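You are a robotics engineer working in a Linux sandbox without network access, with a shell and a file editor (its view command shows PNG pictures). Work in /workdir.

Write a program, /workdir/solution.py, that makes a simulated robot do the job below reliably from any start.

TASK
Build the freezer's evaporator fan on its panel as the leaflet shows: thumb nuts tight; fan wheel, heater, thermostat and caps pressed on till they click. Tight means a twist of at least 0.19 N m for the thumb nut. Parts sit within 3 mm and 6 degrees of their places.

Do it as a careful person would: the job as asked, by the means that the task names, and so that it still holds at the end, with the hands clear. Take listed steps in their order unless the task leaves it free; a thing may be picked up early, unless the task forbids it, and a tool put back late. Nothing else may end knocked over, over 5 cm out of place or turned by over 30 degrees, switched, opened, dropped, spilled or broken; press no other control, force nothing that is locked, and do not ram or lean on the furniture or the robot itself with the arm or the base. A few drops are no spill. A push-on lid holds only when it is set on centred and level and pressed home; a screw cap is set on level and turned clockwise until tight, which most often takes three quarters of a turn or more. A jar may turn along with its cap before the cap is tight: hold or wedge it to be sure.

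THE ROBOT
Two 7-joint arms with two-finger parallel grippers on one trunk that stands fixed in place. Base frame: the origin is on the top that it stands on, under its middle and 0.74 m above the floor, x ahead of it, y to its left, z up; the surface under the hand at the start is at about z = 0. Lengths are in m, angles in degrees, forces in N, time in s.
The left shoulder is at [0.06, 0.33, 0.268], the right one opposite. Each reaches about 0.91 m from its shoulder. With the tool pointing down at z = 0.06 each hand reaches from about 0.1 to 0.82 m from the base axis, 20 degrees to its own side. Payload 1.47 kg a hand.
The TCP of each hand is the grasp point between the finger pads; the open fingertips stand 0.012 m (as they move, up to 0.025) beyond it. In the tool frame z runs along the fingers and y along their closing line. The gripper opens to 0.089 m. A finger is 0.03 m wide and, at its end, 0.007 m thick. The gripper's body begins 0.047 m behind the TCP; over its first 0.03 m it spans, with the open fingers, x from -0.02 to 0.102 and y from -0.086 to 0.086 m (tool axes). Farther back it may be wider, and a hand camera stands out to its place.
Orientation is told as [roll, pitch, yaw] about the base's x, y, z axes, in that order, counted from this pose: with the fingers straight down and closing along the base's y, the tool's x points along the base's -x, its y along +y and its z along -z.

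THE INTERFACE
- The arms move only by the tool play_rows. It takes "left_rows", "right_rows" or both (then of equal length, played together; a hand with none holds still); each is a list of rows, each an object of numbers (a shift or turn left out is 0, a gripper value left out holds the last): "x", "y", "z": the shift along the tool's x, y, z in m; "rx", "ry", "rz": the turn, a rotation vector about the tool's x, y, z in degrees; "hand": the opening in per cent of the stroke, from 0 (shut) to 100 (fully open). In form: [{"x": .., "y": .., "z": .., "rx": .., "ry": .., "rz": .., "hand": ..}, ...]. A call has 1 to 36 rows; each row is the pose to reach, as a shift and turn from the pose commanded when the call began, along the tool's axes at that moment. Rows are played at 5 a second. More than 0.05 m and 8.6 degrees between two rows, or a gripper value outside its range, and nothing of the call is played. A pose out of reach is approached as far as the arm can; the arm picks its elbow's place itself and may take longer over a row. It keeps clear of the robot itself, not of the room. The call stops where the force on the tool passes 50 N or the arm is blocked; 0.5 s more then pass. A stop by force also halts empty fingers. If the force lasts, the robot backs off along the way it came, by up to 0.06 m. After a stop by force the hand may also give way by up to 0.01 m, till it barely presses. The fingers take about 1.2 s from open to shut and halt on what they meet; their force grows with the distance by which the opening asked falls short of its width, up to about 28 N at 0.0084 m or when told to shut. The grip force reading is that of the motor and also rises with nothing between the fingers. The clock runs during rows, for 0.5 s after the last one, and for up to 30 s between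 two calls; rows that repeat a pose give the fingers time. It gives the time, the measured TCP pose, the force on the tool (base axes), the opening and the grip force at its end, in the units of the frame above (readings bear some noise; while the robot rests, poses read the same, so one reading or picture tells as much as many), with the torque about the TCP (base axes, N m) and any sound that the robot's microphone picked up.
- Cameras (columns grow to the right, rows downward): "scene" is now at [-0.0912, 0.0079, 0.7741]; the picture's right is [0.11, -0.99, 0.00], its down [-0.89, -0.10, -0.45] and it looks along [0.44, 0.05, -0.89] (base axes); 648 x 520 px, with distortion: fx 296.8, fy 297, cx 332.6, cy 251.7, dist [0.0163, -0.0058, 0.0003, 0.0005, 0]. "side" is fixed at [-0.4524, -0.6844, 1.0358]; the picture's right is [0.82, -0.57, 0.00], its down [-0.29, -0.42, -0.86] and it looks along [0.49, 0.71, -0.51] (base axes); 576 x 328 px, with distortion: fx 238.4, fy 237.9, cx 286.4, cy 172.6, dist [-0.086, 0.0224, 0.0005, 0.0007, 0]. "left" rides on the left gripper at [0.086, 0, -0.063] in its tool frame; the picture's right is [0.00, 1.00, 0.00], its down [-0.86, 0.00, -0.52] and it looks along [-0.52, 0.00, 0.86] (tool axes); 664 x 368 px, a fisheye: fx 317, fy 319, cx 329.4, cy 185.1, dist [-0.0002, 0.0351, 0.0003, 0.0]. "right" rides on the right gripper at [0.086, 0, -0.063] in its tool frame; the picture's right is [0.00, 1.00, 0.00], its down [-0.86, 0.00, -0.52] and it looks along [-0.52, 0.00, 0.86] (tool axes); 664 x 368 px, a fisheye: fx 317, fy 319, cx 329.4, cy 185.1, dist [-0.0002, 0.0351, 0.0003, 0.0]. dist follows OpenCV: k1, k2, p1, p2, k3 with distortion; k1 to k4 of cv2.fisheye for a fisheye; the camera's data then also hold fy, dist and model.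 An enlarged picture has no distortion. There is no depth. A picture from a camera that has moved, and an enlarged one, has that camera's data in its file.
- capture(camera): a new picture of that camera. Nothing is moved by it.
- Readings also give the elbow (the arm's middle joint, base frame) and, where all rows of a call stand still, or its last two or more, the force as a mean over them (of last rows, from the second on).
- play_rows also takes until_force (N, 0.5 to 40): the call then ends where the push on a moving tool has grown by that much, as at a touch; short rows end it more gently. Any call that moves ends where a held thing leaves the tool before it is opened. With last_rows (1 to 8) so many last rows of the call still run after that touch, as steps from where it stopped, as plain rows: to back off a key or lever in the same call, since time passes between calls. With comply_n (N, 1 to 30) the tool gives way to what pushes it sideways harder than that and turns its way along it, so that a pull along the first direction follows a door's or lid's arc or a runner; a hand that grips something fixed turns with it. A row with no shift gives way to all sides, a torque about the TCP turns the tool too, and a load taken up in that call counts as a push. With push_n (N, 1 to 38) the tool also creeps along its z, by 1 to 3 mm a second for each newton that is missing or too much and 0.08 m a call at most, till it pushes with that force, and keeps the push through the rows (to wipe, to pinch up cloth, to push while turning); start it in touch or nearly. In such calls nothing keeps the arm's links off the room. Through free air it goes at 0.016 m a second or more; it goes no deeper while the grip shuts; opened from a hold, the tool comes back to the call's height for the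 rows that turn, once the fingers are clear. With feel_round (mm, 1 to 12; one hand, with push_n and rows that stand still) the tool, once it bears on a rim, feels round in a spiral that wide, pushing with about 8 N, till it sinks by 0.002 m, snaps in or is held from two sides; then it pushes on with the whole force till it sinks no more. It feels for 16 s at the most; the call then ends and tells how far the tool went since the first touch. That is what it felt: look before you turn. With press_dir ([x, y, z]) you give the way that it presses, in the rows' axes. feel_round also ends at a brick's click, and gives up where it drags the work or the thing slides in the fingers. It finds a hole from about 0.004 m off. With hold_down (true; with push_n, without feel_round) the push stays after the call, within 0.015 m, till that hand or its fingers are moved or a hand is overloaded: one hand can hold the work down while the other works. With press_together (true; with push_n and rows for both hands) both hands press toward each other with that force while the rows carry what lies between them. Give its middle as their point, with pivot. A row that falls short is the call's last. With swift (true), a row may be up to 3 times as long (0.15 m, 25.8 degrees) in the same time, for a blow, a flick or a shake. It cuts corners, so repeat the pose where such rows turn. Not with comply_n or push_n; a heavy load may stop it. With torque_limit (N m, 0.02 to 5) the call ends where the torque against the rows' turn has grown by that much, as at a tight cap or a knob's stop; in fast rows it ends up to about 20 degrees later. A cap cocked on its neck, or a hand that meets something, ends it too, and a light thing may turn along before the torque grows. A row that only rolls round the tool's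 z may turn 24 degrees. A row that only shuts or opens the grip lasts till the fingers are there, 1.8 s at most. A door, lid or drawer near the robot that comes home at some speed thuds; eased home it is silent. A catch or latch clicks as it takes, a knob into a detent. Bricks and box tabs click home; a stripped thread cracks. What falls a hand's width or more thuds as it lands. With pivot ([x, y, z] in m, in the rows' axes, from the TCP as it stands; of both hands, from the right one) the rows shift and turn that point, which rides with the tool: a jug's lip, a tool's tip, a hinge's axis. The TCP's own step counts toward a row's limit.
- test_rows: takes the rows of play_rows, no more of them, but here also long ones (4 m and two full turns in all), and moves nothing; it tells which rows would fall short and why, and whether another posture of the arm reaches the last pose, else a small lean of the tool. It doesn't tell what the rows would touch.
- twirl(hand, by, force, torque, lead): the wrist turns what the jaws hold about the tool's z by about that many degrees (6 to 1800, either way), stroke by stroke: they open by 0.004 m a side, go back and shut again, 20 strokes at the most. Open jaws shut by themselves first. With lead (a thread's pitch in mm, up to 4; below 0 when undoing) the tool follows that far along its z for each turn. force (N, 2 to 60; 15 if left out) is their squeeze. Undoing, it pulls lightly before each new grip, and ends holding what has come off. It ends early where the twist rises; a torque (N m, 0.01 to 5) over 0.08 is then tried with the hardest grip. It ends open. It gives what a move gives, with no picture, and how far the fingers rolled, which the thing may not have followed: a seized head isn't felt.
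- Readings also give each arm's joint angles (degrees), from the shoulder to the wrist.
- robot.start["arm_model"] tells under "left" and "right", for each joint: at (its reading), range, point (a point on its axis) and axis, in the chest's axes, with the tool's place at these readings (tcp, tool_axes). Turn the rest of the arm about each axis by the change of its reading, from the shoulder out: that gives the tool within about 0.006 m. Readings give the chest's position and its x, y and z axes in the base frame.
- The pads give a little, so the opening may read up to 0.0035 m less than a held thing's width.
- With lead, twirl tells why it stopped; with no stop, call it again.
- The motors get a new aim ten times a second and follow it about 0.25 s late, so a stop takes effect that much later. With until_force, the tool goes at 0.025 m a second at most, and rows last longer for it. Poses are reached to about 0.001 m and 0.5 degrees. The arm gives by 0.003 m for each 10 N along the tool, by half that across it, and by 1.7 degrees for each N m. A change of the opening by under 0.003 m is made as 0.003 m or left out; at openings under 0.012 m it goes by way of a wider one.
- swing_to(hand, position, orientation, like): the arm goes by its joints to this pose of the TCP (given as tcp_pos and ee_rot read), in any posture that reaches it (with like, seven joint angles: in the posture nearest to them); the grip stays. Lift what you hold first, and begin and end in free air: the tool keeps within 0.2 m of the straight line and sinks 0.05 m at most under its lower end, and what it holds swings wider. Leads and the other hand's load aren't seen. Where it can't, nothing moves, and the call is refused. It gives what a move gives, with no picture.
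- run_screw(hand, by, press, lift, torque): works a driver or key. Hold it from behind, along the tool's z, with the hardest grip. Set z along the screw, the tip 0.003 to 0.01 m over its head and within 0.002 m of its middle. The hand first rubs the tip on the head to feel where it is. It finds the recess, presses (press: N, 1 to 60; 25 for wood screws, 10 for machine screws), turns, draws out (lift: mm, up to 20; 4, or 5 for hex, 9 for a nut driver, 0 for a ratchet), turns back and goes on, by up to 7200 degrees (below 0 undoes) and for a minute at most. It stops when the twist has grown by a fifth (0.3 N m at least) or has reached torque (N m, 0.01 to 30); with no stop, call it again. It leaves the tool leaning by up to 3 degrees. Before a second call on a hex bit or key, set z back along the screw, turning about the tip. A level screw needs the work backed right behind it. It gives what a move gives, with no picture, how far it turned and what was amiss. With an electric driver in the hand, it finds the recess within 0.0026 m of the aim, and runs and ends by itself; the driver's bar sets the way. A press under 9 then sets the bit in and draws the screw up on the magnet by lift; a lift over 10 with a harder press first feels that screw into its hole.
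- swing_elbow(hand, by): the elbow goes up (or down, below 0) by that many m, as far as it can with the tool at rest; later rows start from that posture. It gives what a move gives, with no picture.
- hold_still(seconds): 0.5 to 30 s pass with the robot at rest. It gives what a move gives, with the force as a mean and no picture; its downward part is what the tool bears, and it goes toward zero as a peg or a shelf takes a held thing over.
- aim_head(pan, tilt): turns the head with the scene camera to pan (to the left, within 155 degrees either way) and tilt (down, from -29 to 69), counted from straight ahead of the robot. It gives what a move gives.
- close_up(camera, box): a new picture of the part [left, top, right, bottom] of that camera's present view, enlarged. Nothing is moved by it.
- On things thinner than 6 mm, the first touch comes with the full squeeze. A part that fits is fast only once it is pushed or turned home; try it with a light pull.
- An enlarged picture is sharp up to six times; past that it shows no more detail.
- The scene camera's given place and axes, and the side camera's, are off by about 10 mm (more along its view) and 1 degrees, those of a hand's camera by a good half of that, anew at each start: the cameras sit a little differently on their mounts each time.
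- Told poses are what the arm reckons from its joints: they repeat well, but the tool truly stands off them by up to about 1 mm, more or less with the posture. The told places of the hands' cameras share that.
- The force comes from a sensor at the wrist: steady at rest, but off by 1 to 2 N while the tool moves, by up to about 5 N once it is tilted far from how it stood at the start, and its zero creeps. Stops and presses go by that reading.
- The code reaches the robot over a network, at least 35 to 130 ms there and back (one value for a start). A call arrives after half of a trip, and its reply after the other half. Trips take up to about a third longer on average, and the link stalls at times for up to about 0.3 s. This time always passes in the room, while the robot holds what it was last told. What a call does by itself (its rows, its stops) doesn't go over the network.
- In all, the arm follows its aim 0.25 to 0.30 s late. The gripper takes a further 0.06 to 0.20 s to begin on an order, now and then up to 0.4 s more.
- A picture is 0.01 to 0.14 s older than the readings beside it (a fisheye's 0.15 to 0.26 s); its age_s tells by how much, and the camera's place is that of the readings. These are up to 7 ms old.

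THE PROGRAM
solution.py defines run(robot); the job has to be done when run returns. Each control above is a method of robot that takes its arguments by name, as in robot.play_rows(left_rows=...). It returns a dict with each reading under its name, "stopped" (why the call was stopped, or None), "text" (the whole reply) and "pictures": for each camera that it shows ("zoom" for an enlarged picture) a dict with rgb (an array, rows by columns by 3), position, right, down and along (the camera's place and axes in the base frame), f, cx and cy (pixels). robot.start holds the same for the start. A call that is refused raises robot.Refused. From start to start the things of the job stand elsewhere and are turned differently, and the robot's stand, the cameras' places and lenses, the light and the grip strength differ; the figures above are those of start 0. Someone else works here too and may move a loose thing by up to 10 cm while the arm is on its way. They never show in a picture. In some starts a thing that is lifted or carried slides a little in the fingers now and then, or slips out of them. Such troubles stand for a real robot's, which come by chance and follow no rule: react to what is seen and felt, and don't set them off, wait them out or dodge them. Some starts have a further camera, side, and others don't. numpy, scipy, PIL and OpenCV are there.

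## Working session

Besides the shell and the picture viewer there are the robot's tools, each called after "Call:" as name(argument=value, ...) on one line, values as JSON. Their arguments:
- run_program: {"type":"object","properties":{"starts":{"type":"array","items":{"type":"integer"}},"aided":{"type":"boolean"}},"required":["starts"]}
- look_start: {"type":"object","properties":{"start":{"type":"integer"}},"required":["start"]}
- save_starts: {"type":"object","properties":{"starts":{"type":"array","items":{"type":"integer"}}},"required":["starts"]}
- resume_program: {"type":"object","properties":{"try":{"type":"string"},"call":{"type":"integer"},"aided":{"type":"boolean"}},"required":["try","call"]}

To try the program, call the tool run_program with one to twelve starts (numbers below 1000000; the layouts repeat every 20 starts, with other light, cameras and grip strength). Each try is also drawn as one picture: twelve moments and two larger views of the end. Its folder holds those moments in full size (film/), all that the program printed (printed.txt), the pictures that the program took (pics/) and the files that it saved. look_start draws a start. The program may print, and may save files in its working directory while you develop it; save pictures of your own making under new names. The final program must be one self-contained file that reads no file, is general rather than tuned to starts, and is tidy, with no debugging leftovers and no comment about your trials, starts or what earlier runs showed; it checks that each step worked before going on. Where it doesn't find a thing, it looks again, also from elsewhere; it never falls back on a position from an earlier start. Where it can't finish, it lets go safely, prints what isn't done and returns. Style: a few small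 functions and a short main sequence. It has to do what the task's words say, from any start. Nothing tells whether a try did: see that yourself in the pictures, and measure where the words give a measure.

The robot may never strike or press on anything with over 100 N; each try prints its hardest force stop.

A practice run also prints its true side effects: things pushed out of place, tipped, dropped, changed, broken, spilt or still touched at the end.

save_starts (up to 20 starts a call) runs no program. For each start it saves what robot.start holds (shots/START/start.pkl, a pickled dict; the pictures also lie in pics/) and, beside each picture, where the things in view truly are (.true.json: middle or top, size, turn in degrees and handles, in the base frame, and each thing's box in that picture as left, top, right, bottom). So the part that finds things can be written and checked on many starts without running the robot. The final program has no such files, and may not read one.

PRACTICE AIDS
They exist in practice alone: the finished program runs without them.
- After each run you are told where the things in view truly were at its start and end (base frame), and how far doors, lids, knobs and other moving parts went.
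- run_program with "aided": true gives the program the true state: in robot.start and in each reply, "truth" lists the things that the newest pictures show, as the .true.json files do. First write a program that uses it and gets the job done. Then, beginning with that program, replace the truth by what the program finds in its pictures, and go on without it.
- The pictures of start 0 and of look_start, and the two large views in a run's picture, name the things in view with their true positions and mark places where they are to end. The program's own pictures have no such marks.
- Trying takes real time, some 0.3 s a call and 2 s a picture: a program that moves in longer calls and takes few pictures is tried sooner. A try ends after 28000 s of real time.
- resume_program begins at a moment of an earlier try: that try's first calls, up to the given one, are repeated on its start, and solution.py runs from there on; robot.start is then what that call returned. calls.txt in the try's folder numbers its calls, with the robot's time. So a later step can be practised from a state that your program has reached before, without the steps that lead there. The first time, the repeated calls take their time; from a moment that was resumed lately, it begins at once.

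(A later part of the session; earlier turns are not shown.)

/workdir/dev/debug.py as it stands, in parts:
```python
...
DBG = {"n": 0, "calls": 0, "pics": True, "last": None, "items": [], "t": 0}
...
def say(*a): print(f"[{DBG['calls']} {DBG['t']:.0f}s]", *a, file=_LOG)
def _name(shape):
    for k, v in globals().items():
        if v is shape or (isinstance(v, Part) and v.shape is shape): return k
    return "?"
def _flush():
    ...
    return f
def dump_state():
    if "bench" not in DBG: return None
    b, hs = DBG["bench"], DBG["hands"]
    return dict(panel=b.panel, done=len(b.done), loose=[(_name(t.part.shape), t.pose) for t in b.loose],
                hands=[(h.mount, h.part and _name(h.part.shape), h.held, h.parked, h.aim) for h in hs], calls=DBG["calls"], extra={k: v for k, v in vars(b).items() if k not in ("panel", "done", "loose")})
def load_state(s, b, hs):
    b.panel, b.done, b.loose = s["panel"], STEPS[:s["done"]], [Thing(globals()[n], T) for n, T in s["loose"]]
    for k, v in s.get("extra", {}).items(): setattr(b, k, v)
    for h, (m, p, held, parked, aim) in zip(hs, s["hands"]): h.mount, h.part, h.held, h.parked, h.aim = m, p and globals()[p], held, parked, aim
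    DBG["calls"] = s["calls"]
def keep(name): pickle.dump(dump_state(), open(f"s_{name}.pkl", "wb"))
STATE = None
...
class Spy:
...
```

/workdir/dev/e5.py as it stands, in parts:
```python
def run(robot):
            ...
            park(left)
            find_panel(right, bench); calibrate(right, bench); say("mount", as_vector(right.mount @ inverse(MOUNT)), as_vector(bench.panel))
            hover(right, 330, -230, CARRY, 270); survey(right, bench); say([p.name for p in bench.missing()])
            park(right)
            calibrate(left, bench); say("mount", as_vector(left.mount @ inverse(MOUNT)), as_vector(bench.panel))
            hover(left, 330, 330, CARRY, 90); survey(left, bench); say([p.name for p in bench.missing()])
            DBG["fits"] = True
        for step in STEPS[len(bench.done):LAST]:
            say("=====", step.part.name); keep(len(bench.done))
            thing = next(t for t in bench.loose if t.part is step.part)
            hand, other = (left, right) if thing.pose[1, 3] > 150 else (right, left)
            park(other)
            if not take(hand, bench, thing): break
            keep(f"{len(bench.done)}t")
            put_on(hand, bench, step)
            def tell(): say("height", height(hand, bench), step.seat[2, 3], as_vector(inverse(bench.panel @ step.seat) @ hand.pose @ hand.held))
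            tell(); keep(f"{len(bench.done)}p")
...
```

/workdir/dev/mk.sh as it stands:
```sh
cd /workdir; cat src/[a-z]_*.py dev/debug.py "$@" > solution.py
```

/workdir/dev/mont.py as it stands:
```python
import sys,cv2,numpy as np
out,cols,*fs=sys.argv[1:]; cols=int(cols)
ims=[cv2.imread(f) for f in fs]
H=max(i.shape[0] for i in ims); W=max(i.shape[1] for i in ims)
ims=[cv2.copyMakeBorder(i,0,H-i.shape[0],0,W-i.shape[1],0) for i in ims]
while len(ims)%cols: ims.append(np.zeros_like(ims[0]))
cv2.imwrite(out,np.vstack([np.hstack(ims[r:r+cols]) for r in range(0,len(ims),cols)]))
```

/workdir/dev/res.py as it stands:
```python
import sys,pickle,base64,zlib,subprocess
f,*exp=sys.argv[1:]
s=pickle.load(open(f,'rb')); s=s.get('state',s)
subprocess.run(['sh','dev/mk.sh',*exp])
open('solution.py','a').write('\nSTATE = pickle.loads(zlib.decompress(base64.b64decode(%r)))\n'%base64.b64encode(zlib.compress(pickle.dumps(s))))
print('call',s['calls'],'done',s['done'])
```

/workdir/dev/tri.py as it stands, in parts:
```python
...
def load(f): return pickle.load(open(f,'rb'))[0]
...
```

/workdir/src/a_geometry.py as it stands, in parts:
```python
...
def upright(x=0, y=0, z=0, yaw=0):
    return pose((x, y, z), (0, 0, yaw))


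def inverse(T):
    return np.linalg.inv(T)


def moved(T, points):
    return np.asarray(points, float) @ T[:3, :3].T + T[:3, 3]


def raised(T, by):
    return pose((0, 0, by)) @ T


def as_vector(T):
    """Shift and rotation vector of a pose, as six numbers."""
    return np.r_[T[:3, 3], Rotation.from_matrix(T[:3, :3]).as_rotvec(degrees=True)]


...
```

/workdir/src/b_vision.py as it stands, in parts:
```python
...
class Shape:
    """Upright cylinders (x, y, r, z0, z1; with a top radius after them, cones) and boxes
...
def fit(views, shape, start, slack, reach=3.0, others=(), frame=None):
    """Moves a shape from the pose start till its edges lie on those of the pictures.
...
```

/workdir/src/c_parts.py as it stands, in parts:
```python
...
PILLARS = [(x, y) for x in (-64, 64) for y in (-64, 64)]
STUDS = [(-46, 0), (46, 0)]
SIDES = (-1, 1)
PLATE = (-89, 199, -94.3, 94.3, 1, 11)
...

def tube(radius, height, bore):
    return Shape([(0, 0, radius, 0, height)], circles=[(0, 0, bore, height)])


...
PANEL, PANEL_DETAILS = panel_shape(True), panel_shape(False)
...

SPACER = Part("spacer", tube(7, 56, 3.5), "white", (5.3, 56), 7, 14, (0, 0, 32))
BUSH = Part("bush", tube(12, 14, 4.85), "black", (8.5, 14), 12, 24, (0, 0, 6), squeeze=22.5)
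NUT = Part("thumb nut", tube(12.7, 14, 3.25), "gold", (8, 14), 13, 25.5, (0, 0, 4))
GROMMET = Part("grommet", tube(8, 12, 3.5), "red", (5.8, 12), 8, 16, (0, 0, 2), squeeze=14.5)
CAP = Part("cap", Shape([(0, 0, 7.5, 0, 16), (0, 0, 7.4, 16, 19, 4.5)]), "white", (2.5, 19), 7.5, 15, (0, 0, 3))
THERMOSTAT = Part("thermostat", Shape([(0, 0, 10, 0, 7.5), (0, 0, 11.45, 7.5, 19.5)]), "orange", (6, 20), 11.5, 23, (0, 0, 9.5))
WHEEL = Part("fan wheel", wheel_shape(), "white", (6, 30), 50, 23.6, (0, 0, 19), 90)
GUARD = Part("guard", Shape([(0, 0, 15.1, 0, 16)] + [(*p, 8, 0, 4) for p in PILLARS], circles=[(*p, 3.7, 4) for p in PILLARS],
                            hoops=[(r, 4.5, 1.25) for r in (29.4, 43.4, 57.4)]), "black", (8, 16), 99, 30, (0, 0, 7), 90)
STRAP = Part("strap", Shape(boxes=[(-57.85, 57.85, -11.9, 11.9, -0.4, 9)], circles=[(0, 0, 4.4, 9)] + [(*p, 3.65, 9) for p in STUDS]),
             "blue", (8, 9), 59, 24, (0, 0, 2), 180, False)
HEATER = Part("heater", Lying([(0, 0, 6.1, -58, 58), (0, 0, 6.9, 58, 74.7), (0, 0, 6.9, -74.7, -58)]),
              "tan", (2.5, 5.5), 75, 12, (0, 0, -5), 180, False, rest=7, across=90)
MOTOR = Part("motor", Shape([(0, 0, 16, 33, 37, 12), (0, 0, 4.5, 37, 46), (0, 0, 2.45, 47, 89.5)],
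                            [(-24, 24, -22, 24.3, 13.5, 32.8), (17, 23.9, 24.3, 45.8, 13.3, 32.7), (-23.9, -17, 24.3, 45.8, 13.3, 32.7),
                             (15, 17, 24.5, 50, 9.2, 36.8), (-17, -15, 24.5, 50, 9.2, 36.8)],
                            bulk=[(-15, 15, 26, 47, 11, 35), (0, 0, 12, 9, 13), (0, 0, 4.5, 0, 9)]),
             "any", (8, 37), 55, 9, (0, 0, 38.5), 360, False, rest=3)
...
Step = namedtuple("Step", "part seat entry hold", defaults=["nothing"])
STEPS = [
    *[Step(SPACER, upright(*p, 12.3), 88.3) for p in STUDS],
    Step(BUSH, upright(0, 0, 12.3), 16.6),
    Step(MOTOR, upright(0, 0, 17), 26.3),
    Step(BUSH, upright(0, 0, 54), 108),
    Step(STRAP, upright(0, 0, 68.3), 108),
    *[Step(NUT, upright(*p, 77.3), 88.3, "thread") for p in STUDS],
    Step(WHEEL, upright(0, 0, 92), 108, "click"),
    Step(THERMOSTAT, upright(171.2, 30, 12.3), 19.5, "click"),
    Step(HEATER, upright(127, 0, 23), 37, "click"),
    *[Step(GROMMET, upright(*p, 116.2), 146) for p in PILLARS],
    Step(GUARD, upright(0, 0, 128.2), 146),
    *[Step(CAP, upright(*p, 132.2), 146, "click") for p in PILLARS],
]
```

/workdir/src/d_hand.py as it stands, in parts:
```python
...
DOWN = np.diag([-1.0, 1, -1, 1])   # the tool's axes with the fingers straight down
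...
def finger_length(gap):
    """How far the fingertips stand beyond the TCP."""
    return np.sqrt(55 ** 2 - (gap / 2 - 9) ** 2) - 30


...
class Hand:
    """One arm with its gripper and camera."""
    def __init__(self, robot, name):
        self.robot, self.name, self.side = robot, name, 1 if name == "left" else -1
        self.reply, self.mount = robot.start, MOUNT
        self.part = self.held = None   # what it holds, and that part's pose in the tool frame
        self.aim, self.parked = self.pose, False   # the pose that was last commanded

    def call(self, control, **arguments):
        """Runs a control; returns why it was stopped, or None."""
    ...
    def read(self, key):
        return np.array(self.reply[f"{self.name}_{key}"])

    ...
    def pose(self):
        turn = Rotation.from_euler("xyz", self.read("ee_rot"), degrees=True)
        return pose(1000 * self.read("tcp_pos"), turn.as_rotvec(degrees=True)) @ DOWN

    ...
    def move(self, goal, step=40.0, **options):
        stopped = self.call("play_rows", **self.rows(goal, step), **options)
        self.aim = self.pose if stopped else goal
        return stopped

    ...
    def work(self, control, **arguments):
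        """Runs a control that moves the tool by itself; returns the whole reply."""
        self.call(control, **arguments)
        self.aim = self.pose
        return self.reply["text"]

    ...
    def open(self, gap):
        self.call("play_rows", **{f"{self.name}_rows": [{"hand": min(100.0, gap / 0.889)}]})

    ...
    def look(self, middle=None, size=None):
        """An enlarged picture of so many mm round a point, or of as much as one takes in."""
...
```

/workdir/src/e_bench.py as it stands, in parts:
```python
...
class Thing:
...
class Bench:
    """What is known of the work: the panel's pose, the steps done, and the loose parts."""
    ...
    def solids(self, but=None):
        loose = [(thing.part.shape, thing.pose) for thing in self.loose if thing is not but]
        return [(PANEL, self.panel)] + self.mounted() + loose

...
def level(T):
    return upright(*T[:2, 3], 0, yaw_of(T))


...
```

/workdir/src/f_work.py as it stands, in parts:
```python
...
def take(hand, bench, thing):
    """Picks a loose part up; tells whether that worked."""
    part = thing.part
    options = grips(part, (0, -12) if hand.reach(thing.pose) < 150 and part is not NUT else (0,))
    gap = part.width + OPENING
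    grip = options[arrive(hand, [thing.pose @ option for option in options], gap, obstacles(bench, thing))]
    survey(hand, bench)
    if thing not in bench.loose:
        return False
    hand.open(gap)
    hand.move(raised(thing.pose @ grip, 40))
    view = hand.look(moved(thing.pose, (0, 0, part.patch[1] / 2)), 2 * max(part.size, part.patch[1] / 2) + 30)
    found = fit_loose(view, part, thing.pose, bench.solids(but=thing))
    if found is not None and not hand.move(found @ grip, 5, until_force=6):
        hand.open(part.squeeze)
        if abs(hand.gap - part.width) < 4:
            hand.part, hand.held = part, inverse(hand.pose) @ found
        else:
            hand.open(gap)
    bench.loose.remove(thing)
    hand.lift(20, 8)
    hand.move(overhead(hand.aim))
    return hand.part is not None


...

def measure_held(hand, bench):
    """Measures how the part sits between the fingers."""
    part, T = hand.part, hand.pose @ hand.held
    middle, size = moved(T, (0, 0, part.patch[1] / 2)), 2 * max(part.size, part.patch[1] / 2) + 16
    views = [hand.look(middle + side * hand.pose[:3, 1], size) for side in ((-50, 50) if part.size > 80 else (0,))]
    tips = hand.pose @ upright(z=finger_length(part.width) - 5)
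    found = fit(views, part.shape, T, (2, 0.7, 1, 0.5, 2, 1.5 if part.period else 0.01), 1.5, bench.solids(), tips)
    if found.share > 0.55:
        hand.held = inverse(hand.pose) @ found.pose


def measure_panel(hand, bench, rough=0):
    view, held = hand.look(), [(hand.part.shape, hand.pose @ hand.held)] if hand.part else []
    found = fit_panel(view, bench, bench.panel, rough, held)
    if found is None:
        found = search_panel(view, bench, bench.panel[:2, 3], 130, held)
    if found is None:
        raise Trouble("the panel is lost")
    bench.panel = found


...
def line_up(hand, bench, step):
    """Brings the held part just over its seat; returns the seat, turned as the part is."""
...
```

```bash
cd /workdir; ls runs/010_start3 | tr '\n' ' ' | tail -c 700; python3 dev/mont.py viz/a.png 3 runs/010_start3/v00{96,97,99}.jpg runs/010_start3/v0{106,124,132}.jpg; ls runs/006_start3
```

```text
v0030.jpg v0030.pkl v0037.jpg v0037.pkl v0038.jpg v0038.pkl v0040.jpg v0040.pkl v0041.jpg v0041.pkl v0043.jpg v0043.pkl v0044.jpg v0044.pkl v0051.jpg v0051.pkl v0055.jpg v0055.pkl v0058.jpg v0058.pkl v0065.jpg v0065.pkl v0066.jpg v0066.pkl v0068.jpg v0068.pkl v0069.jpg v0069.pkl v0071.jpg v0071.pkl v0072.jpg v0072.pkl v0079.jpg v0079.pkl v0083.jpg v0083.pkl v0086.jpg v0086.pkl v0093.jpg v0093.pkl v0094.jpg v0094.pkl v0096.jpg v0096.pkl v0097.jpg v0097.pkl v0099.jpg v0099.pkl v0100.jpg v0100.pkl v0106.jpg v0106.pkl v0110.jpg v0110.pkl v0113.jpg v0113.pkl v0120.jpg v0120.pkl v0121.jpg v0121.pkl v0123.jpg v0123.pkl v0124.jpg v0124.pkl v0126.jpg v0126.pkl v0127.jpg v0127.pkl v0132.jpg v0132.pkl bush0.pkl
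bush0.png
bush1.pkl
bush1.png
bush2.pkl
bush2.png
bush3.pkl
bush3.png
bush4.pkl
bush4.png
calls.txt
clip0.pkl
clip0.png
clip1.pkl
clip1.png
clip2.pkl
clip2.png
clip3.pkl
clip3.png
clipb0.pkl
clipb0.png
clipb1.pkl
clipb1.png
clipb2.pkl
clipb2.png
clipb3.pkl
clipb3.png
film
film.png
grom0.pkl
grom0.png
grom1.pkl
grom1.png
grom2.pkl
grom2.png
guard0.pkl
guard0.png
guard1.pkl
guard1.png
guard2.pkl
guard2.png
heat0.pkl
heat0.png
heat1.pkl
heat1.png
heat2.pkl
heat2.png
m0.pkl
m0.png
m1.pkl
m1.png
m10.pkl
m10.png
m2.pkl
m2.png
m3.pkl
m3.png
m4.pkl
m4.png
m5.pkl
m5.png
m6.pkl
m6.png
m7.pkl
m7.png
m8.pkl
m8.png
m9.pkl
m9.png
motor0.pkl
motor0.png
motor1.pkl
motor1.png
motor2.pkl
motor2.png
motor3.pkl
motor3.png
motor4.pkl
motor4.png
nut0.pkl
nut0.png
nut1.pkl
nut1.png
nut2.pkl
nut2.png
nut3.pkl
nut3.png
nut4.pkl
nut4.png
pics
printed.txt
ring0.pkl
ring0.png
ring1.pkl
ring1.png
ring2.pkl
ring2.png
ring3.pkl
ring3.png
solution.py
spacer0.pkl
spacer0.png
spacer1.pkl
spacer1.png
spacer2.pkl
spacer2.png
spacer3.pkl
spacer3.png
spacer4.pkl
spacer4.png
strap0.pkl
strap0.png
strap1.pkl
strap1.png
strap2.pkl
strap2.png
strap3.pkl
strap3.png
strap4.pkl
strap4.png
therm0.pkl
therm0.png
therm1.pkl
therm1.png
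therm2.pkl
therm2.png
wheel0.pkl
wheel0.png
wheel1.pkl
wheel1.png
wheel2.pkl
wheel2.png
```

View /workdir/viz/a.png

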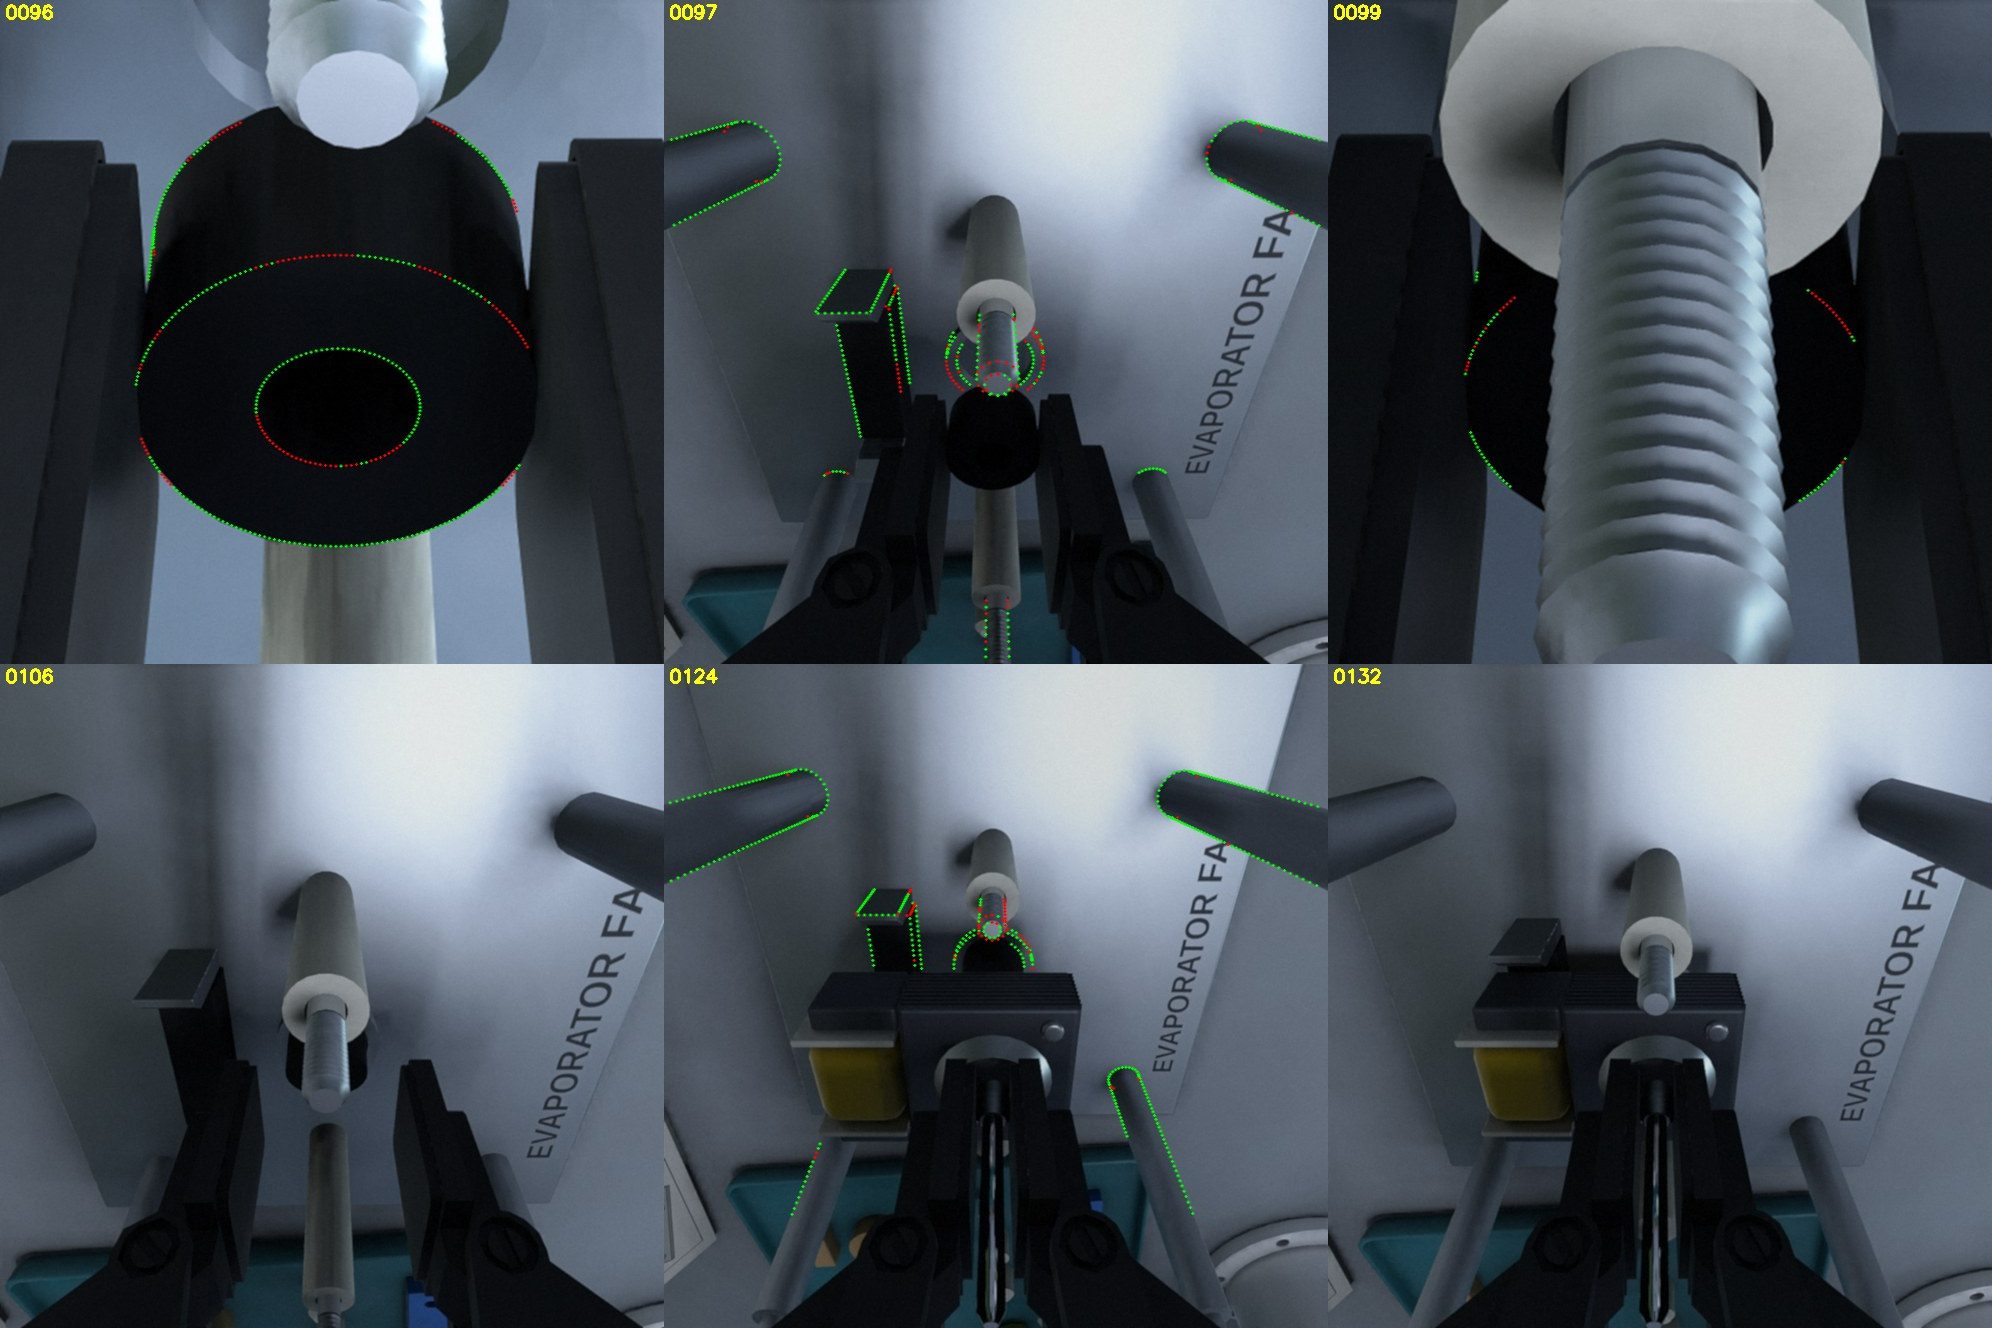

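```bash
cd /workdir; python3 - <<'EOF'
import cv2,numpy as np
ims=[cv2.imread(f'runs/006_start3/ring{i}.png') for i in (0,1,3)]
L=cv2.imread('viz/leaf0.png')
ims.append(cv2.resize(L[330:450,235:355],(664,664),interpolation=cv2.INTER_CUBIC))
ims.append(cv2.resize(L[360:500,1040:1180],(664,664),interpolation=cv2.INTER_CUBIC))
ims.append(cv2.resize(L[330:470,1490:1630],(664,664),interpolation=cv2.INTER_CUBIC))
ims=[cv2.resize(i,(500,500)) for i in ims]
cv2.imwrite('viz/a.png',np.vstack([np.hstack(ims[:3]),np.hstack(ims[3:])]))
EOF
```

```text
(no output)
```

View /workdir/viz/a.png

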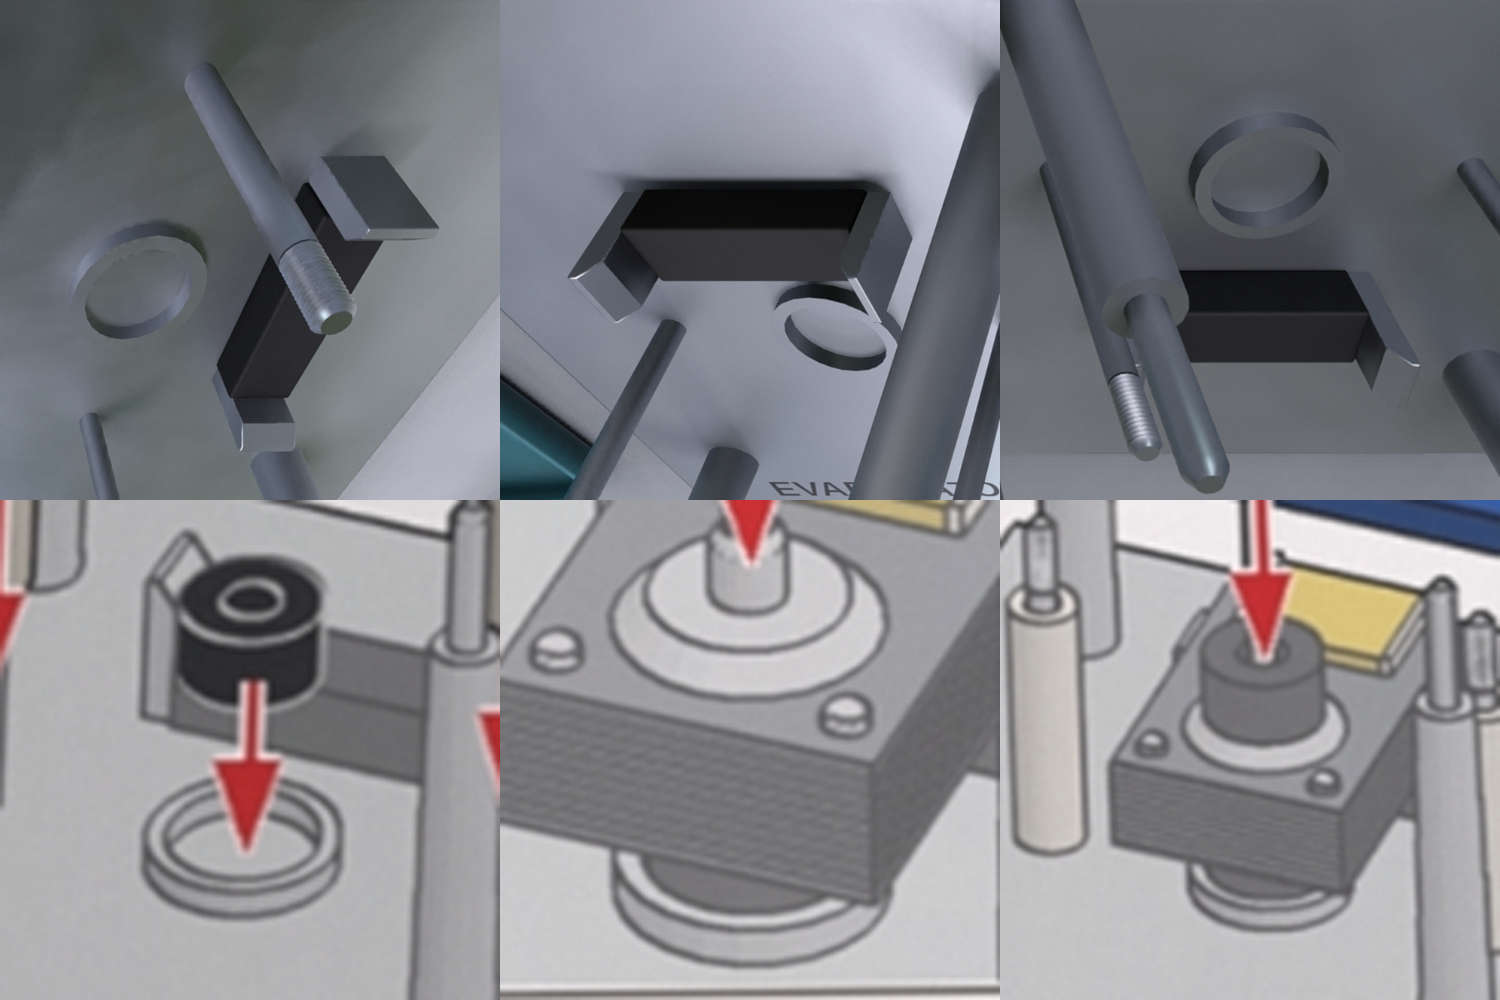

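```bash
cd /workdir; cat > dev/e6.py <<'EOF'
def run(robot):
    robot = Spy(robot)
    left, right = Hand(robot, "left"), Hand(robot, "right"); bench = Bench()
    load_state(STATE, bench, [left, right]); h = left; DBG["moves"] = False
    h.open(0)
    P = level(bench.panel)
    def tool(x, y, z, yaw=180): return P @ upright(x, y, z + finger_length(0), yaw) @ DOWN
    def touch(name, x, y, z, force=3, yaw=180, top=200):
        h.move(tool(x, y, top, yaw)); h.move(tool(x, y, z + 4, yaw))
        h.move(tool(x, y, z - 6 - force * .3, yaw), 0.5, until_force=force)
        say("TOUCH", name, moved(inverse(P), h.pose[:3, 3]) - (0, 0, finger_length(0)), h.read("contact_force"))
        h.move(tool(x, y, top, yaw))
    try:
        touch("table", 0, -140, 0); touch("plate", 0, -40, 12); touch("bush", 0, 0, 29, top=60)
        h.move(tool(0, 0, 60, 180)); h.look(moved(P, (0, 0, 20)), 60)
        touch("bush15", 0, 0, 29, 15, top=60); touch("bush", 0, 0, 29, top=60)
        touch("bush30", 0, 0, 29, 30, top=60); touch("bush", 0, 0, 29)
        touch("socket", 171.2, 30, 19); touch("plate", 171.2, -20, 12)
        for yaw in (90, 120, 270):
            h.move(tool(0, 0, 150, yaw)); v = h.look(moved(P, (0, 0, 20)), 60); fit([v], BUSH.shape, P @ upright(z=14), (1, 1, 3, 3, 3, .01), 2, [(PANEL, P)])
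    finally: _flush()
EOF
python3 dev/res.py runs/010_start3/s_3.pkl dev/e6.py
```

```text
call 132 done 3
```

Call:
resume_program(try="010_start3", call=107)

```text
start 3: the program ran to its end; ended at 300 s after 45 calls; force stops 0; side effects: none; picture: runs/011_start3/film.png
truly, at the start (base frame, m): fan panel middle [0.294, 0.031, 0.073], turned -87.0 degrees; motor bush middle [0.312, 0.434, 0.011], turned -81.0 degrees; motor bush middle [0.321, 0.377, 0.011], turned -81.0 degrees; fan motor middle [0.367, 0.298, 0.053], turned -81.0 degrees; long spacer middle [0.371, 0.445, 0.032], turned -81.0 degrees; long spacer middle [0.379, 0.39, 0.032], turned -81.0 degrees; motor strap middle [0.221, 0.301, 0.009], turned -81.0 degrees; fan guard middle [0.376, -0.24, 0.012], turned -90.0 degrees; red grommet middle [0.251, -0.379, 0.01], turned -62.0 degrees; red grommet middle [0.238, -0.332, 0.01], turned -115.0 degrees; red grommet middle [0.221, -0.298, 0.01], turned -90.0 degrees; red grommet middle [0.184, -0.296, 0.01], turned 157.0 degrees; thumb nut middle [0.255, 0.422, 0.011], turned -81.0 degrees; thumb nut middle [0.2, 0.414, 0.011], turned -81.0 degrees; evaporator fan wheel middle [0.22, -0.214, 0.019], turned -90.0 degrees; push cap middle [0.271, 0.339, 0.014], turned -81.0 degrees
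truly, at the end (base frame, m): fan panel middle [0.294, 0.031, 0.073], turned -87.0 degrees; motor bush middle [0.291, 0.086, 0.022], turned 175.0 degrees; motor bush middle [0.321, 0.377, 0.011], turned -81.0 degrees; fan motor middle [0.367, 0.298, 0.053], turned -81.0 degrees; long spacer middle [0.288, 0.133, 0.04], turned -154.0 degrees; long spacer middle [0.294, 0.041, 0.04], turned -79.0 degrees; motor strap middle [0.221, 0.301, 0.009], turned -81.0 degrees; fan guard middle [0.376, -0.24, 0.012], turned -90.0 degrees; red grommet middle [0.251, -0.379, 0.01], turned -62.0 degrees; red grommet middle [0.238, -0.332, 0.01], turned -115.0 degrees; red grommet middle [0.221, -0.298, 0.01], turned -90.0 degrees; red grommet middle [0.184, -0.296, 0.01], turned 157.0 degrees; thumb nut middle [0.255, 0.422, 0.011], turned -81.0 degrees; thumb nut middle [0.2, 0.414, 0.011], turned -81.0 degrees; evaporator fan wheel middle [0.22, -0.214, 0.019], turned -90.0 degrees; push cap middle [0.271, 0.339, 0.014], turned -81.0 degrees
```

```bash
cd /workdir; cat runs/011_start3/log.txt | cut -c1-200; sed -i 's/        keep(len(bench.done))$/        keep(f"{len(bench.done)}e")/' dev/e5.py; tail -3 dev/e5.py
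```

```text
[136 202s] TOUCH table [   0.64 -140.35  154.64] [ 0.  -0.3 -0.2]
[140 212s] TOUCH plate [  1.37 -40.57 164.74] [-0.1 -0.7 -0.4]
[144 222s] TOUCH bush [  2.03  -0.05 182.44] [ 0.1 -0.5  0.1]
[150 234s] TOUCH bush15 [  1.43  -0.02 178.04] [ 0.2 -0.4  0.3]
[154 243s] TOUCH bush [  1.93  -0.04 181.74] [-0.3 -0.3  0.1]
[158 254s] TOUCH bush30 [  2.03  -0.05 174.44] [ 0.  -0.5 -0.1]
[162 264s] TOUCH bush [  1.62  -0.33 181.74] [-0.2 -0.4  0. ]
[166 275s] TOUCH socket [173.14  29.01 171.94] [-0.1 -0.3 -0.1]
[170 285s] TOUCH plate [172.71 -21.13 165.34] [-0.4 -0.3  0. ]
[173 291s]    fit BUSH 0.44/112 [289.8   87.08  13.48   2.74   0.98 -87.21] d [-0.15  0.44 -0.52  2.42 -1.07 -0.  ] sd [0.62 0.29 1.83]
[175 293s]    fit BUSH 0.41/113 [290.    86.31  13.55   3.75   3.34 -87.18] d [ 0.05 -0.32 -0.45  4.55 -0.15  0.  ] sd [0.64 0.29 1.93]
[177 300s]    fit BUSH 0.78/105 [290.16  87.07  10.01  -4.52  -3.79 -87.16] d [ 0.21  0.44 -3.99 -5.33  0.34 -0.  ] sd [0.46 0.22 1.34]
        keep(f"{len(bench.done)}e")
    finally: _flush()
LAST = 8
```

```bash
cd /workdir; sed -i 's/    h.open(0)/    h.move(overhead(h.aim)); h.open(0)/' dev/e6.py; python3 dev/res.py runs/010_start3/v0106.pkl dev/e6.py
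```

```text
call 106 done 3
```

Call:
resume_program(try="010_start3", call=106)

```text
start 3: the program ran to its end; ended at 283 s after 46 calls; force stops 0; side effects: none; picture: runs/012_start3/film.png
truly, at the start (base frame, m): fan panel middle [0.294, 0.031, 0.073], turned -87.0 degrees; motor bush middle [0.312, 0.434, 0.011], turned -81.0 degrees; motor bush middle [0.321, 0.377, 0.011], turned -81.0 degrees; fan motor middle [0.367, 0.298, 0.053], turned -81.0 degrees; long spacer middle [0.371, 0.445, 0.032], turned -81.0 degrees; long spacer middle [0.379, 0.39, 0.032], turned -81.0 degrees; motor strap middle [0.221, 0.301, 0.009], turned -81.0 degrees; fan guard middle [0.376, -0.24, 0.012], turned -90.0 degrees; red grommet middle [0.251, -0.379, 0.01], turned -62.0 degrees; red grommet middle [0.238, -0.332, 0.01], turned -115.0 degrees; red grommet middle [0.221, -0.298, 0.01], turned -90.0 degrees; red grommet middle [0.184, -0.296, 0.01], turned 157.0 degrees; thumb nut middle [0.255, 0.422, 0.011], turned -81.0 degrees; thumb nut middle [0.2, 0.414, 0.011], turned -81.0 degrees; evaporator fan wheel middle [0.22, -0.214, 0.019], turned -90.0 degrees; push cap middle [0.271, 0.339, 0.014], turned -81.0 degrees
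truly, at the end (base frame, m): fan panel middle [0.294, 0.031, 0.073], turned -87.0 degrees; motor bush middle [0.291, 0.085, 0.019], turned 175.0 degrees; motor bush middle [0.321, 0.377, 0.011], turned -81.0 degrees; fan motor middle [0.367, 0.298, 0.053], turned -81.0 degrees; long spacer middle [0.288, 0.133, 0.04], turned -154.0 degrees; long spacer middle [0.294, 0.041, 0.04], turned -79.0 degrees; motor strap middle [0.221, 0.301, 0.009], turned -81.0 degrees; fan guard middle [0.376, -0.24, 0.012], turned -90.0 degrees; red grommet middle [0.251, -0.379, 0.01], turned -62.0 degrees; red grommet middle [0.238, -0.332, 0.01], turned -115.0 degrees; red grommet middle [0.221, -0.298, 0.01], turned -90.0 degrees; red grommet middle [0.184, -0.296, 0.01], turned 157.0 degrees; thumb nut middle [0.255, 0.422, 0.011], turned -81.0 degrees; thumb nut middle [0.2, 0.414, 0.011], turned -81.0 degrees; evaporator fan wheel middle [0.22, -0.214, 0.019], turned -90.0 degrees; push cap middle [0.271, 0.339, 0.014], turned -81.0 degrees
```

```bash
cd /workdir; cat runs/012_start3/log.txt | cut -c1-200; python3 dev/mont.py viz/a.png 4 runs/012_start3/v*.jpg
```

```text
[111 199s] play_rows left {'until_force': 3} [149.5  79.3  23.9] [-0.1, -0.1, 92.8] F [-0.2, -0.3, 0.2] gap 0.0  stopped in row 11 (left hand): the force on the tool changed by as much as was asked; t
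[111 199s] TOUCH table [   0.01 -140.33   -0.36] [-0.2 -0.3  0.2]
[115 207s] play_rows left {'until_force': 3} [249.9  84.1  35.9] [0.1, 0.0, 92.8] F [-0.2, -0.6, -0.1] gap 0.0  stopped in row 10 (left hand): the force on the tool changed by as much as was asked; th
[115 207s] TOUCH plate [  0.14 -39.81  11.64] [-0.2 -0.6 -0.1]
[119 214s] play_rows left {'until_force': 3} [290.   85.8  55. ] [0.2, -0.1, 92.8] F [-0.1, -0.7, 0.1] gap 0.0  stopped in row 9 (left hand): the force on the tool changed by as much as was asked; the
[119 214s] TOUCH bush [ 0.41  0.32 30.74] [-0.1 -0.7  0.1]
[125 225s] play_rows left {'until_force': 15} [289.7  86.5  49.7] [-0.2, 0.3, 92.8] F [-0.6, 0.4, 3.1] gap 0.0  stopped in row 29 (left hand): the force on the tool changed by as much as was asked; th
[125 225s] TOUCH bush15 [-0.3   0.06 25.44] [-0.6  0.4  3.1]
[129 232s] play_rows left {'until_force': 3} [289.3  86.3  49.8] [0.0, -0.1, 92.8] F [0.0, -0.4, 0.6] gap 0.0  stopped in row 17 (left hand): the force on the tool changed by as much as was asked; the
[129 232s] TOUCH bush [-0.12 -0.35 25.54] [ 0.  -0.4  0.6]
[133 244s] play_rows left {'until_force': 30} [289.9  85.9  49.6] [0.0, -0.1, 92.8] F [-1.7, 0.9, 5.0] gap 0.0  stopped in row 36 (left hand): the force on the tool changed by as much as was asked; th
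[133 244s] TOUCH bush30 [ 0.31  0.23 25.34] [-1.7  0.9  5. ]
[137 252s] play_rows left {'until_force': 3} [289.4  85.9  49.7] [0.0, -0.1, 92.8] F [-0.5, -0.1, 2.0] gap 0.0  stopped in row 16 (left hand): the force on the tool changed by as much as was asked; th
[137 252s] TOUCH bush [ 0.28 -0.27 25.44] [-0.5 -0.1  2. ]
[141 260s] play_rows left {'until_force': 3} [329.1 -83.   43.9] [0.2, 0.1, 92.8] F [-0.1, -0.6, 0.7] gap 0.0  stopped in row 8 (left hand): the force on the tool changed by as much as was asked; the 
[141 260s] TOUCH socket [170.92  31.1   19.64] [-0.1 -0.6  0.7]
[145 268s] play_rows left {'until_force': 3} [277.2 -85.5  35.8] [0.0, -0.1, 92.8] F [-0.3, -0.5, 0.3] gap 0.0  stopped in row 12 (left hand): the force on the tool changed by as much as was asked; th
[145 268s] TOUCH plate [170.88 -20.86  11.54] [-0.3 -0.5  0.3]
[148 274s]    fit BUSH 0.99/185 [291.    85.99  12.37  -0.25   0.51 -87.19] d [ 1.35 -0.21 -1.63  0.16  0.49  0.  ] sd [0.22 0.07 0.38]
[150 276s]    fit BUSH 0.99/185 [291.03  86.17  12.48  -0.28   0.22 -87.19] d [ 1.37 -0.02 -1.52 -0.05  0.32 -0.  ] sd [0.19 0.13 0.37]
[152 283s]    fit BUSH 0.98/183 [290.29  85.54  11.8    0.24   0.27 -87.19] d [ 0.64 -0.65 -2.2   0.33  0.03  0.  ] sd [0.22 0.07 0.37]
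```

```bash
cd /workdir; python3 - <<'EOF'
def sub(f, a, b):
    s=open(f).read(); assert a in s, (f,a); open(f,'w').write(s.replace(a,b))
f='src/c_parts.py'
s=open(f).read()
a=s.index('PLATE = '); b=s.index('def tube')
s=s[:a]+'''PLATE = (-89, 199, -94.3, 94.3, 1.4, 11.4)


def panel_shape(with_outline):
    def strip(x, y0, y1, z0, z1):
        return [((x, y0, z0), (x, y0, z1)), ((x, y0, z1), (x, y1, z1)), ((x, y1, z1), (x, y1, z0))]

    guides = [line for s in SIDES for line in strip(31 * s, 31.2, 44.9, 12, 39.9)]
    clips = [line for a in SIDES for b in SIDES for line in strip(127 + 10.4 * a, 61.2 * b, 71.2 * b, 13.4, 32.4)]
    return Shape(
        cylinders=[(*p, 7.4, 12, 116.6, 5.95) for p in PILLARS] + [(*p, 3, 116.6, 143.7) for p in PILLARS]
        + [(*p, 3, 12, 87.4) for p in STUDS] + [(0, 0, 16, 12, 17), (171.2, 30, 14.5, 12, 20)],
        boxes=[(-25.3, 25.3, 30.1, 45.9, 12, 25.5), (119.2, 134.8, 76.5, 80, 12, 28.6),
               (119.2, 134.8, -80, -76.5, 12, 28.6)] + [PLATE] * with_outline,
        circles=[(0, 0, 12.6, 17), (171.2, 30, 10.3, 20)] + [(*p, 1.65, 146.4) for p in PILLARS]
        + [(*p, 1.85, 88.7) for p in STUDS],
        lines=guides + clips,
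        bulk=[PLATE, (25.5, 30.5, 31.5, 44.5, 11, 36), (-30.5, -25.5, 31.5, 44.5, 11, 36),
              (118, 136, 61.5, 71, 11, 25), (118, 136, -71, -61.5, 11, 25)])


'''+s[b:]
a=s.index('STEPS = [')
s=s[:a]+'''STEPS = [
    *[Step(SPACER, upright(*p, 12), 88.7) for p in STUDS],
    Step(BUSH, upright(0, 0, 12), 17),
    Step(MOTOR, upright(0, 0, 17), 26),
    Step(BUSH, upright(0, 0, 54), 108),
    Step(STRAP, upright(0, 0, 68), 108),
    *[Step(NUT, upright(*p, 77), 88.7, "thread") for p in STUDS],
    Step(WHEEL, upright(0, 0, 92), 108, "click"),
    Step(THERMOSTAT, upright(171.2, 30, 12), 20, "click"),
    Step(HEATER, upright(127, 0, 23), 37, "click"),
    *[Step(GROMMET, upright(*p, 116.6), 146.4) for p in PILLARS],
    Step(GUARD, upright(0, 0, 128.6), 146.4),
    *[Step(CAP, upright(*p, 132.6), 146.4, "click") for p in PILLARS],
]
'''
s=s.replace('tube(7, 56, 3.5)','tube(6.94, 56, 3.47)')
open(f,'w').write(s)
f='src/f_work.py'
sub(f,'''            hand.part, hand.held = part, inverse(hand.pose) @ found
''','''            hand.part, hand.held = part, inverse(hand.pose) @ found
            gauge_held(hand, bench)
''')
s=open(f).read()
a=s.index('def measure_held'); b=s.index('def measure_panel')
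s=s[:a]+'''def fit_held(hand, bench):
    part, T = hand.part, hand.pose @ hand.held
    middle, size = moved(T, (0, 0, part.patch[1] / 2)), 2 * max(part.size, part.patch[1] / 2) + 16
    views = [hand.look(middle + side * hand.pose[:3, 1], size) for side in ((-50, 50) if part.size > 80 else (0,))]
    tips = hand.pose @ upright(z=finger_length(part.width) - 5)
    found = fit(views, part.shape, T, (2, 0.7, 2, 0.5, 2, 1.5 if part.period else 0.01), 1.5, bench.solids(), tips)
    return found._replace(pose=inverse(hand.pose) @ found.pose)


def gauge_held(hand, bench):
    """A squeezed part looks smaller, so farther off. Its height, known while it still stands, tells by how much."""
    found = fit_held(hand, bench)
    middle = np.array([0, 0, hand.part.patch[1] / 2])
    sight = moved(found.pose, middle) - hand.mount[:3, 3]
    hand.bias = pose(sight * (moved(hand.held, middle) - moved(found.pose, middle))[2] / sight[2])
    hand.held, hand.outline = hand.bias @ found.pose, found.count


def measure_held(hand, bench):
    """Measures how the part sits between the fingers."""
    found = fit_held(hand, bench)
    if found.share > 0.55 and found.count > 0.8 * hand.outline:
        hand.held = hand.bias @ found.pose


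'''+s[b:]
s=s.replace('''        hand.open(part.squeeze)
''','''        hand.open(part.squeeze)
        bench.loose.remove(thing)
''').replace('''            hand.open(gap)
    bench.loose.remove(thing)
''','''            hand.open(gap)
''')
open(f,'w').write(s)
sub('src/d_hand.py','''[{"hand": min(100.0, gap / 0.889)}]})''','''[{"hand": min(100.0, gap / 0.889)}] * 2})''')
sub('src/d_hand.py','''        self.aim, self.parked = self.pose, False   # the pose that was last commanded
''','''        self.aim, self.parked = self.pose, False   # the pose that was last commanded
        self.bias, self.outline = np.eye(4), 0
''')
f='dev/debug.py'
s=open(f).read()
a=s.index('def dump_state'); b=s.index('def keep(')
s=s[:a]+'''def _pack(v):
    if isinstance(v, Part): return ("PART", _name(v.shape))
    if isinstance(v, Thing): return ("THING", _pack(vars(v)))
    if isinstance(v, Step): return ("STEP", [i for i, s in enumerate(STEPS) if s is v][0])
    if isinstance(v, list): return [_pack(x) for x in v]
    if isinstance(v, dict): return {k: _pack(x) for k, x in v.items() if k not in ("robot", "reply", "other")}
    return v
def _unpack(v):
    if isinstance(v, tuple) and len(v) == 2 and isinstance(v[0], str):
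        return globals()[v[1]] if v[0] == "PART" else STEPS[v[1]] if v[0] == "STEP" else Thing(**_unpack(v[1]))
    if isinstance(v, list): return [_unpack(x) for x in v]
    if isinstance(v, dict): return {k: _unpack(x) for k, x in v.items()}
    return v
def dump_state():
    if "bench" not in DBG: return None
    return dict(bench=_pack(vars(DBG["bench"])), hands=[_pack(vars(h)) for h in DBG["hands"]], calls=DBG["calls"], done=len(DBG["bench"].done))
def load_state(s, b, hs):
    vars(b).update(_unpack(s["bench"]))
    for h, d in zip(hs, s["hands"]): vars(h).update(_unpack(d))
    DBG["calls"] = s["calls"]
'''+s[b:]
open(f,'w').write(s)
# convert an old state
import pickle,numpy as np
o=pickle.load(open('runs/010_start3/s_2.pkl','rb'))
up=np.eye(4); up[2,3]=-.4
n=dict(bench=dict(panel=o['panel'],done=[("STEP",i) for i in range(o['done'])],loose=[("THING",dict(part=("PART",a),pose=T)) for a,T in o['loose']]),
 hands=[dict(mount=up@m,part=None,held=None,parked=pk,aim=aim) for m,p,h,pk,aim in o['hands']],calls=o['calls'],done=o['done'])
pickle.dump(n,open('runs/010_start3/n_2.pkl','wb'))
EOF
cat > dev/e6.py <<'EOF'
def run(robot):
    robot = Spy(robot)
    left, right = Hand(robot, "left"), Hand(robot, "right"); bench = Bench()
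    load_state(STATE, bench, [left, right]); h = left; DBG["moves"] = False
    step = STEPS[2]
    try:
        DBG["fits"] = False
        take(h, bench, next(t for t in bench.loose if t.part is BUSH)); say("bias", h.bias[:3, 3], as_vector(h.held), h.gap)
        DBG["fits"] = True
        seat = line_up(h, bench, step); keep("a")
        def at(dx, dy, z): return bench.panel @ upright(dx, dy) @ raised(seat, z - seat[2, 3]) @ inverse(h.held)
        def where(): return (inverse(bench.panel) @ h.pose @ h.held)[:3, 3]
        for grip in (22.5, 0):
            h.open(grip); say("gap", h.gap)
            for dx, dy in ((0, 0), (.5, 0), (-.5, 0), (0, .5), (0, -.5), (1, 0), (-1, 0), (0, 1), (0, -1)):
                h.move(at(dx, dy, 20), 1); h.move(at(dx, dy, 18), .5); F0 = h.read("contact_force"); a = where()
                h.move(at(dx, dy, 15.8), .5); say("try", dx, dy, a, where(), (h.read("contact_force") - F0) @ bench.panel[:3, :3])
                h.move(at(dx, dy, 20), 2)
        for dx, dy in ((1.5, 0), (-1.2, 1.2)):
            h.move(at(dx, dy, 20), 1); h.move(at(dx, dy, 18), .5)
            h.work("play_rows", left_rows=[{}] * 3, push_n=10, feel_round=3); say("felt", where())
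            h.move(at(dx, dy, 20), 2)
        h.move(at(0, 0, 60)); measure_held(h, bench)
    finally: _flush()
EOF
python3 dev/res.py runs/010_start3/n_2.pkl dev/e6.py
```

```text
call 80 done 2
```

Call:
resume_program(try="010_start3", call=80)

```text
start 3: the program ran to its end; ended at 331 s after 105 calls; force stops 0; side effects: fan bush is still touched; picture: runs/013_start3/film.png
truly, at the start (base frame, m): fan panel middle [0.294, 0.031, 0.073], turned -87.0 degrees; motor bush middle [0.312, 0.434, 0.011], turned -81.0 degrees; motor bush middle [0.321, 0.377, 0.011], turned -81.0 degrees; fan motor middle [0.367, 0.298, 0.053], turned -81.0 degrees; long spacer middle [0.371, 0.445, 0.032], turned -81.0 degrees; long spacer middle [0.379, 0.39, 0.032], turned -81.0 degrees; motor strap middle [0.221, 0.301, 0.009], turned -81.0 degrees; fan guard middle [0.376, -0.24, 0.012], turned -90.0 degrees; red grommet middle [0.251, -0.379, 0.01], turned -62.0 degrees; red grommet middle [0.238, -0.332, 0.01], turned -115.0 degrees; red grommet middle [0.221, -0.298, 0.01], turned -90.0 degrees; red grommet middle [0.184, -0.296, 0.01], turned 157.0 degrees; thumb nut middle [0.255, 0.422, 0.011], turned -81.0 degrees; thumb nut middle [0.2, 0.414, 0.011], turned -81.0 degrees; evaporator fan wheel middle [0.22, -0.214, 0.019], turned -90.0 degrees; push cap middle [0.271, 0.339, 0.014], turned -81.0 degrees
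truly, at the end (base frame, m): fan panel middle [0.294, 0.031, 0.073], turned -87.0 degrees; motor bush middle [0.291, 0.085, 0.069], turned 162.0 degrees; motor bush middle [0.321, 0.377, 0.011], turned -81.0 degrees; fan motor middle [0.367, 0.298, 0.053], turned -81.0 degrees; long spacer middle [0.288, 0.133, 0.04], turned -154.0 degrees; long spacer middle [0.294, 0.041, 0.04], turned -79.0 degrees; motor strap middle [0.221, 0.301, 0.009], turned -81.0 degrees; fan guard middle [0.376, -0.24, 0.012], turned -90.0 degrees; red grommet middle [0.251, -0.379, 0.01], turned -62.0 degrees; red grommet middle [0.238, -0.332, 0.01], turned -115.0 degrees; red grommet middle [0.221, -0.298, 0.01], turned -90.0 degrees; red grommet middle [0.184, -0.296, 0.01], turned 157.0 degrees; thumb nut middle [0.255, 0.422, 0.011], turned -81.0 degrees; thumb nut middle [0.2, 0.414, 0.011], turned -81.0 degrees; evaporator fan wheel middle [0.22, -0.214, 0.019], turned -90.0 degrees; push cap middle [0.271, 0.339, 0.014], turned -81.0 degrees
```

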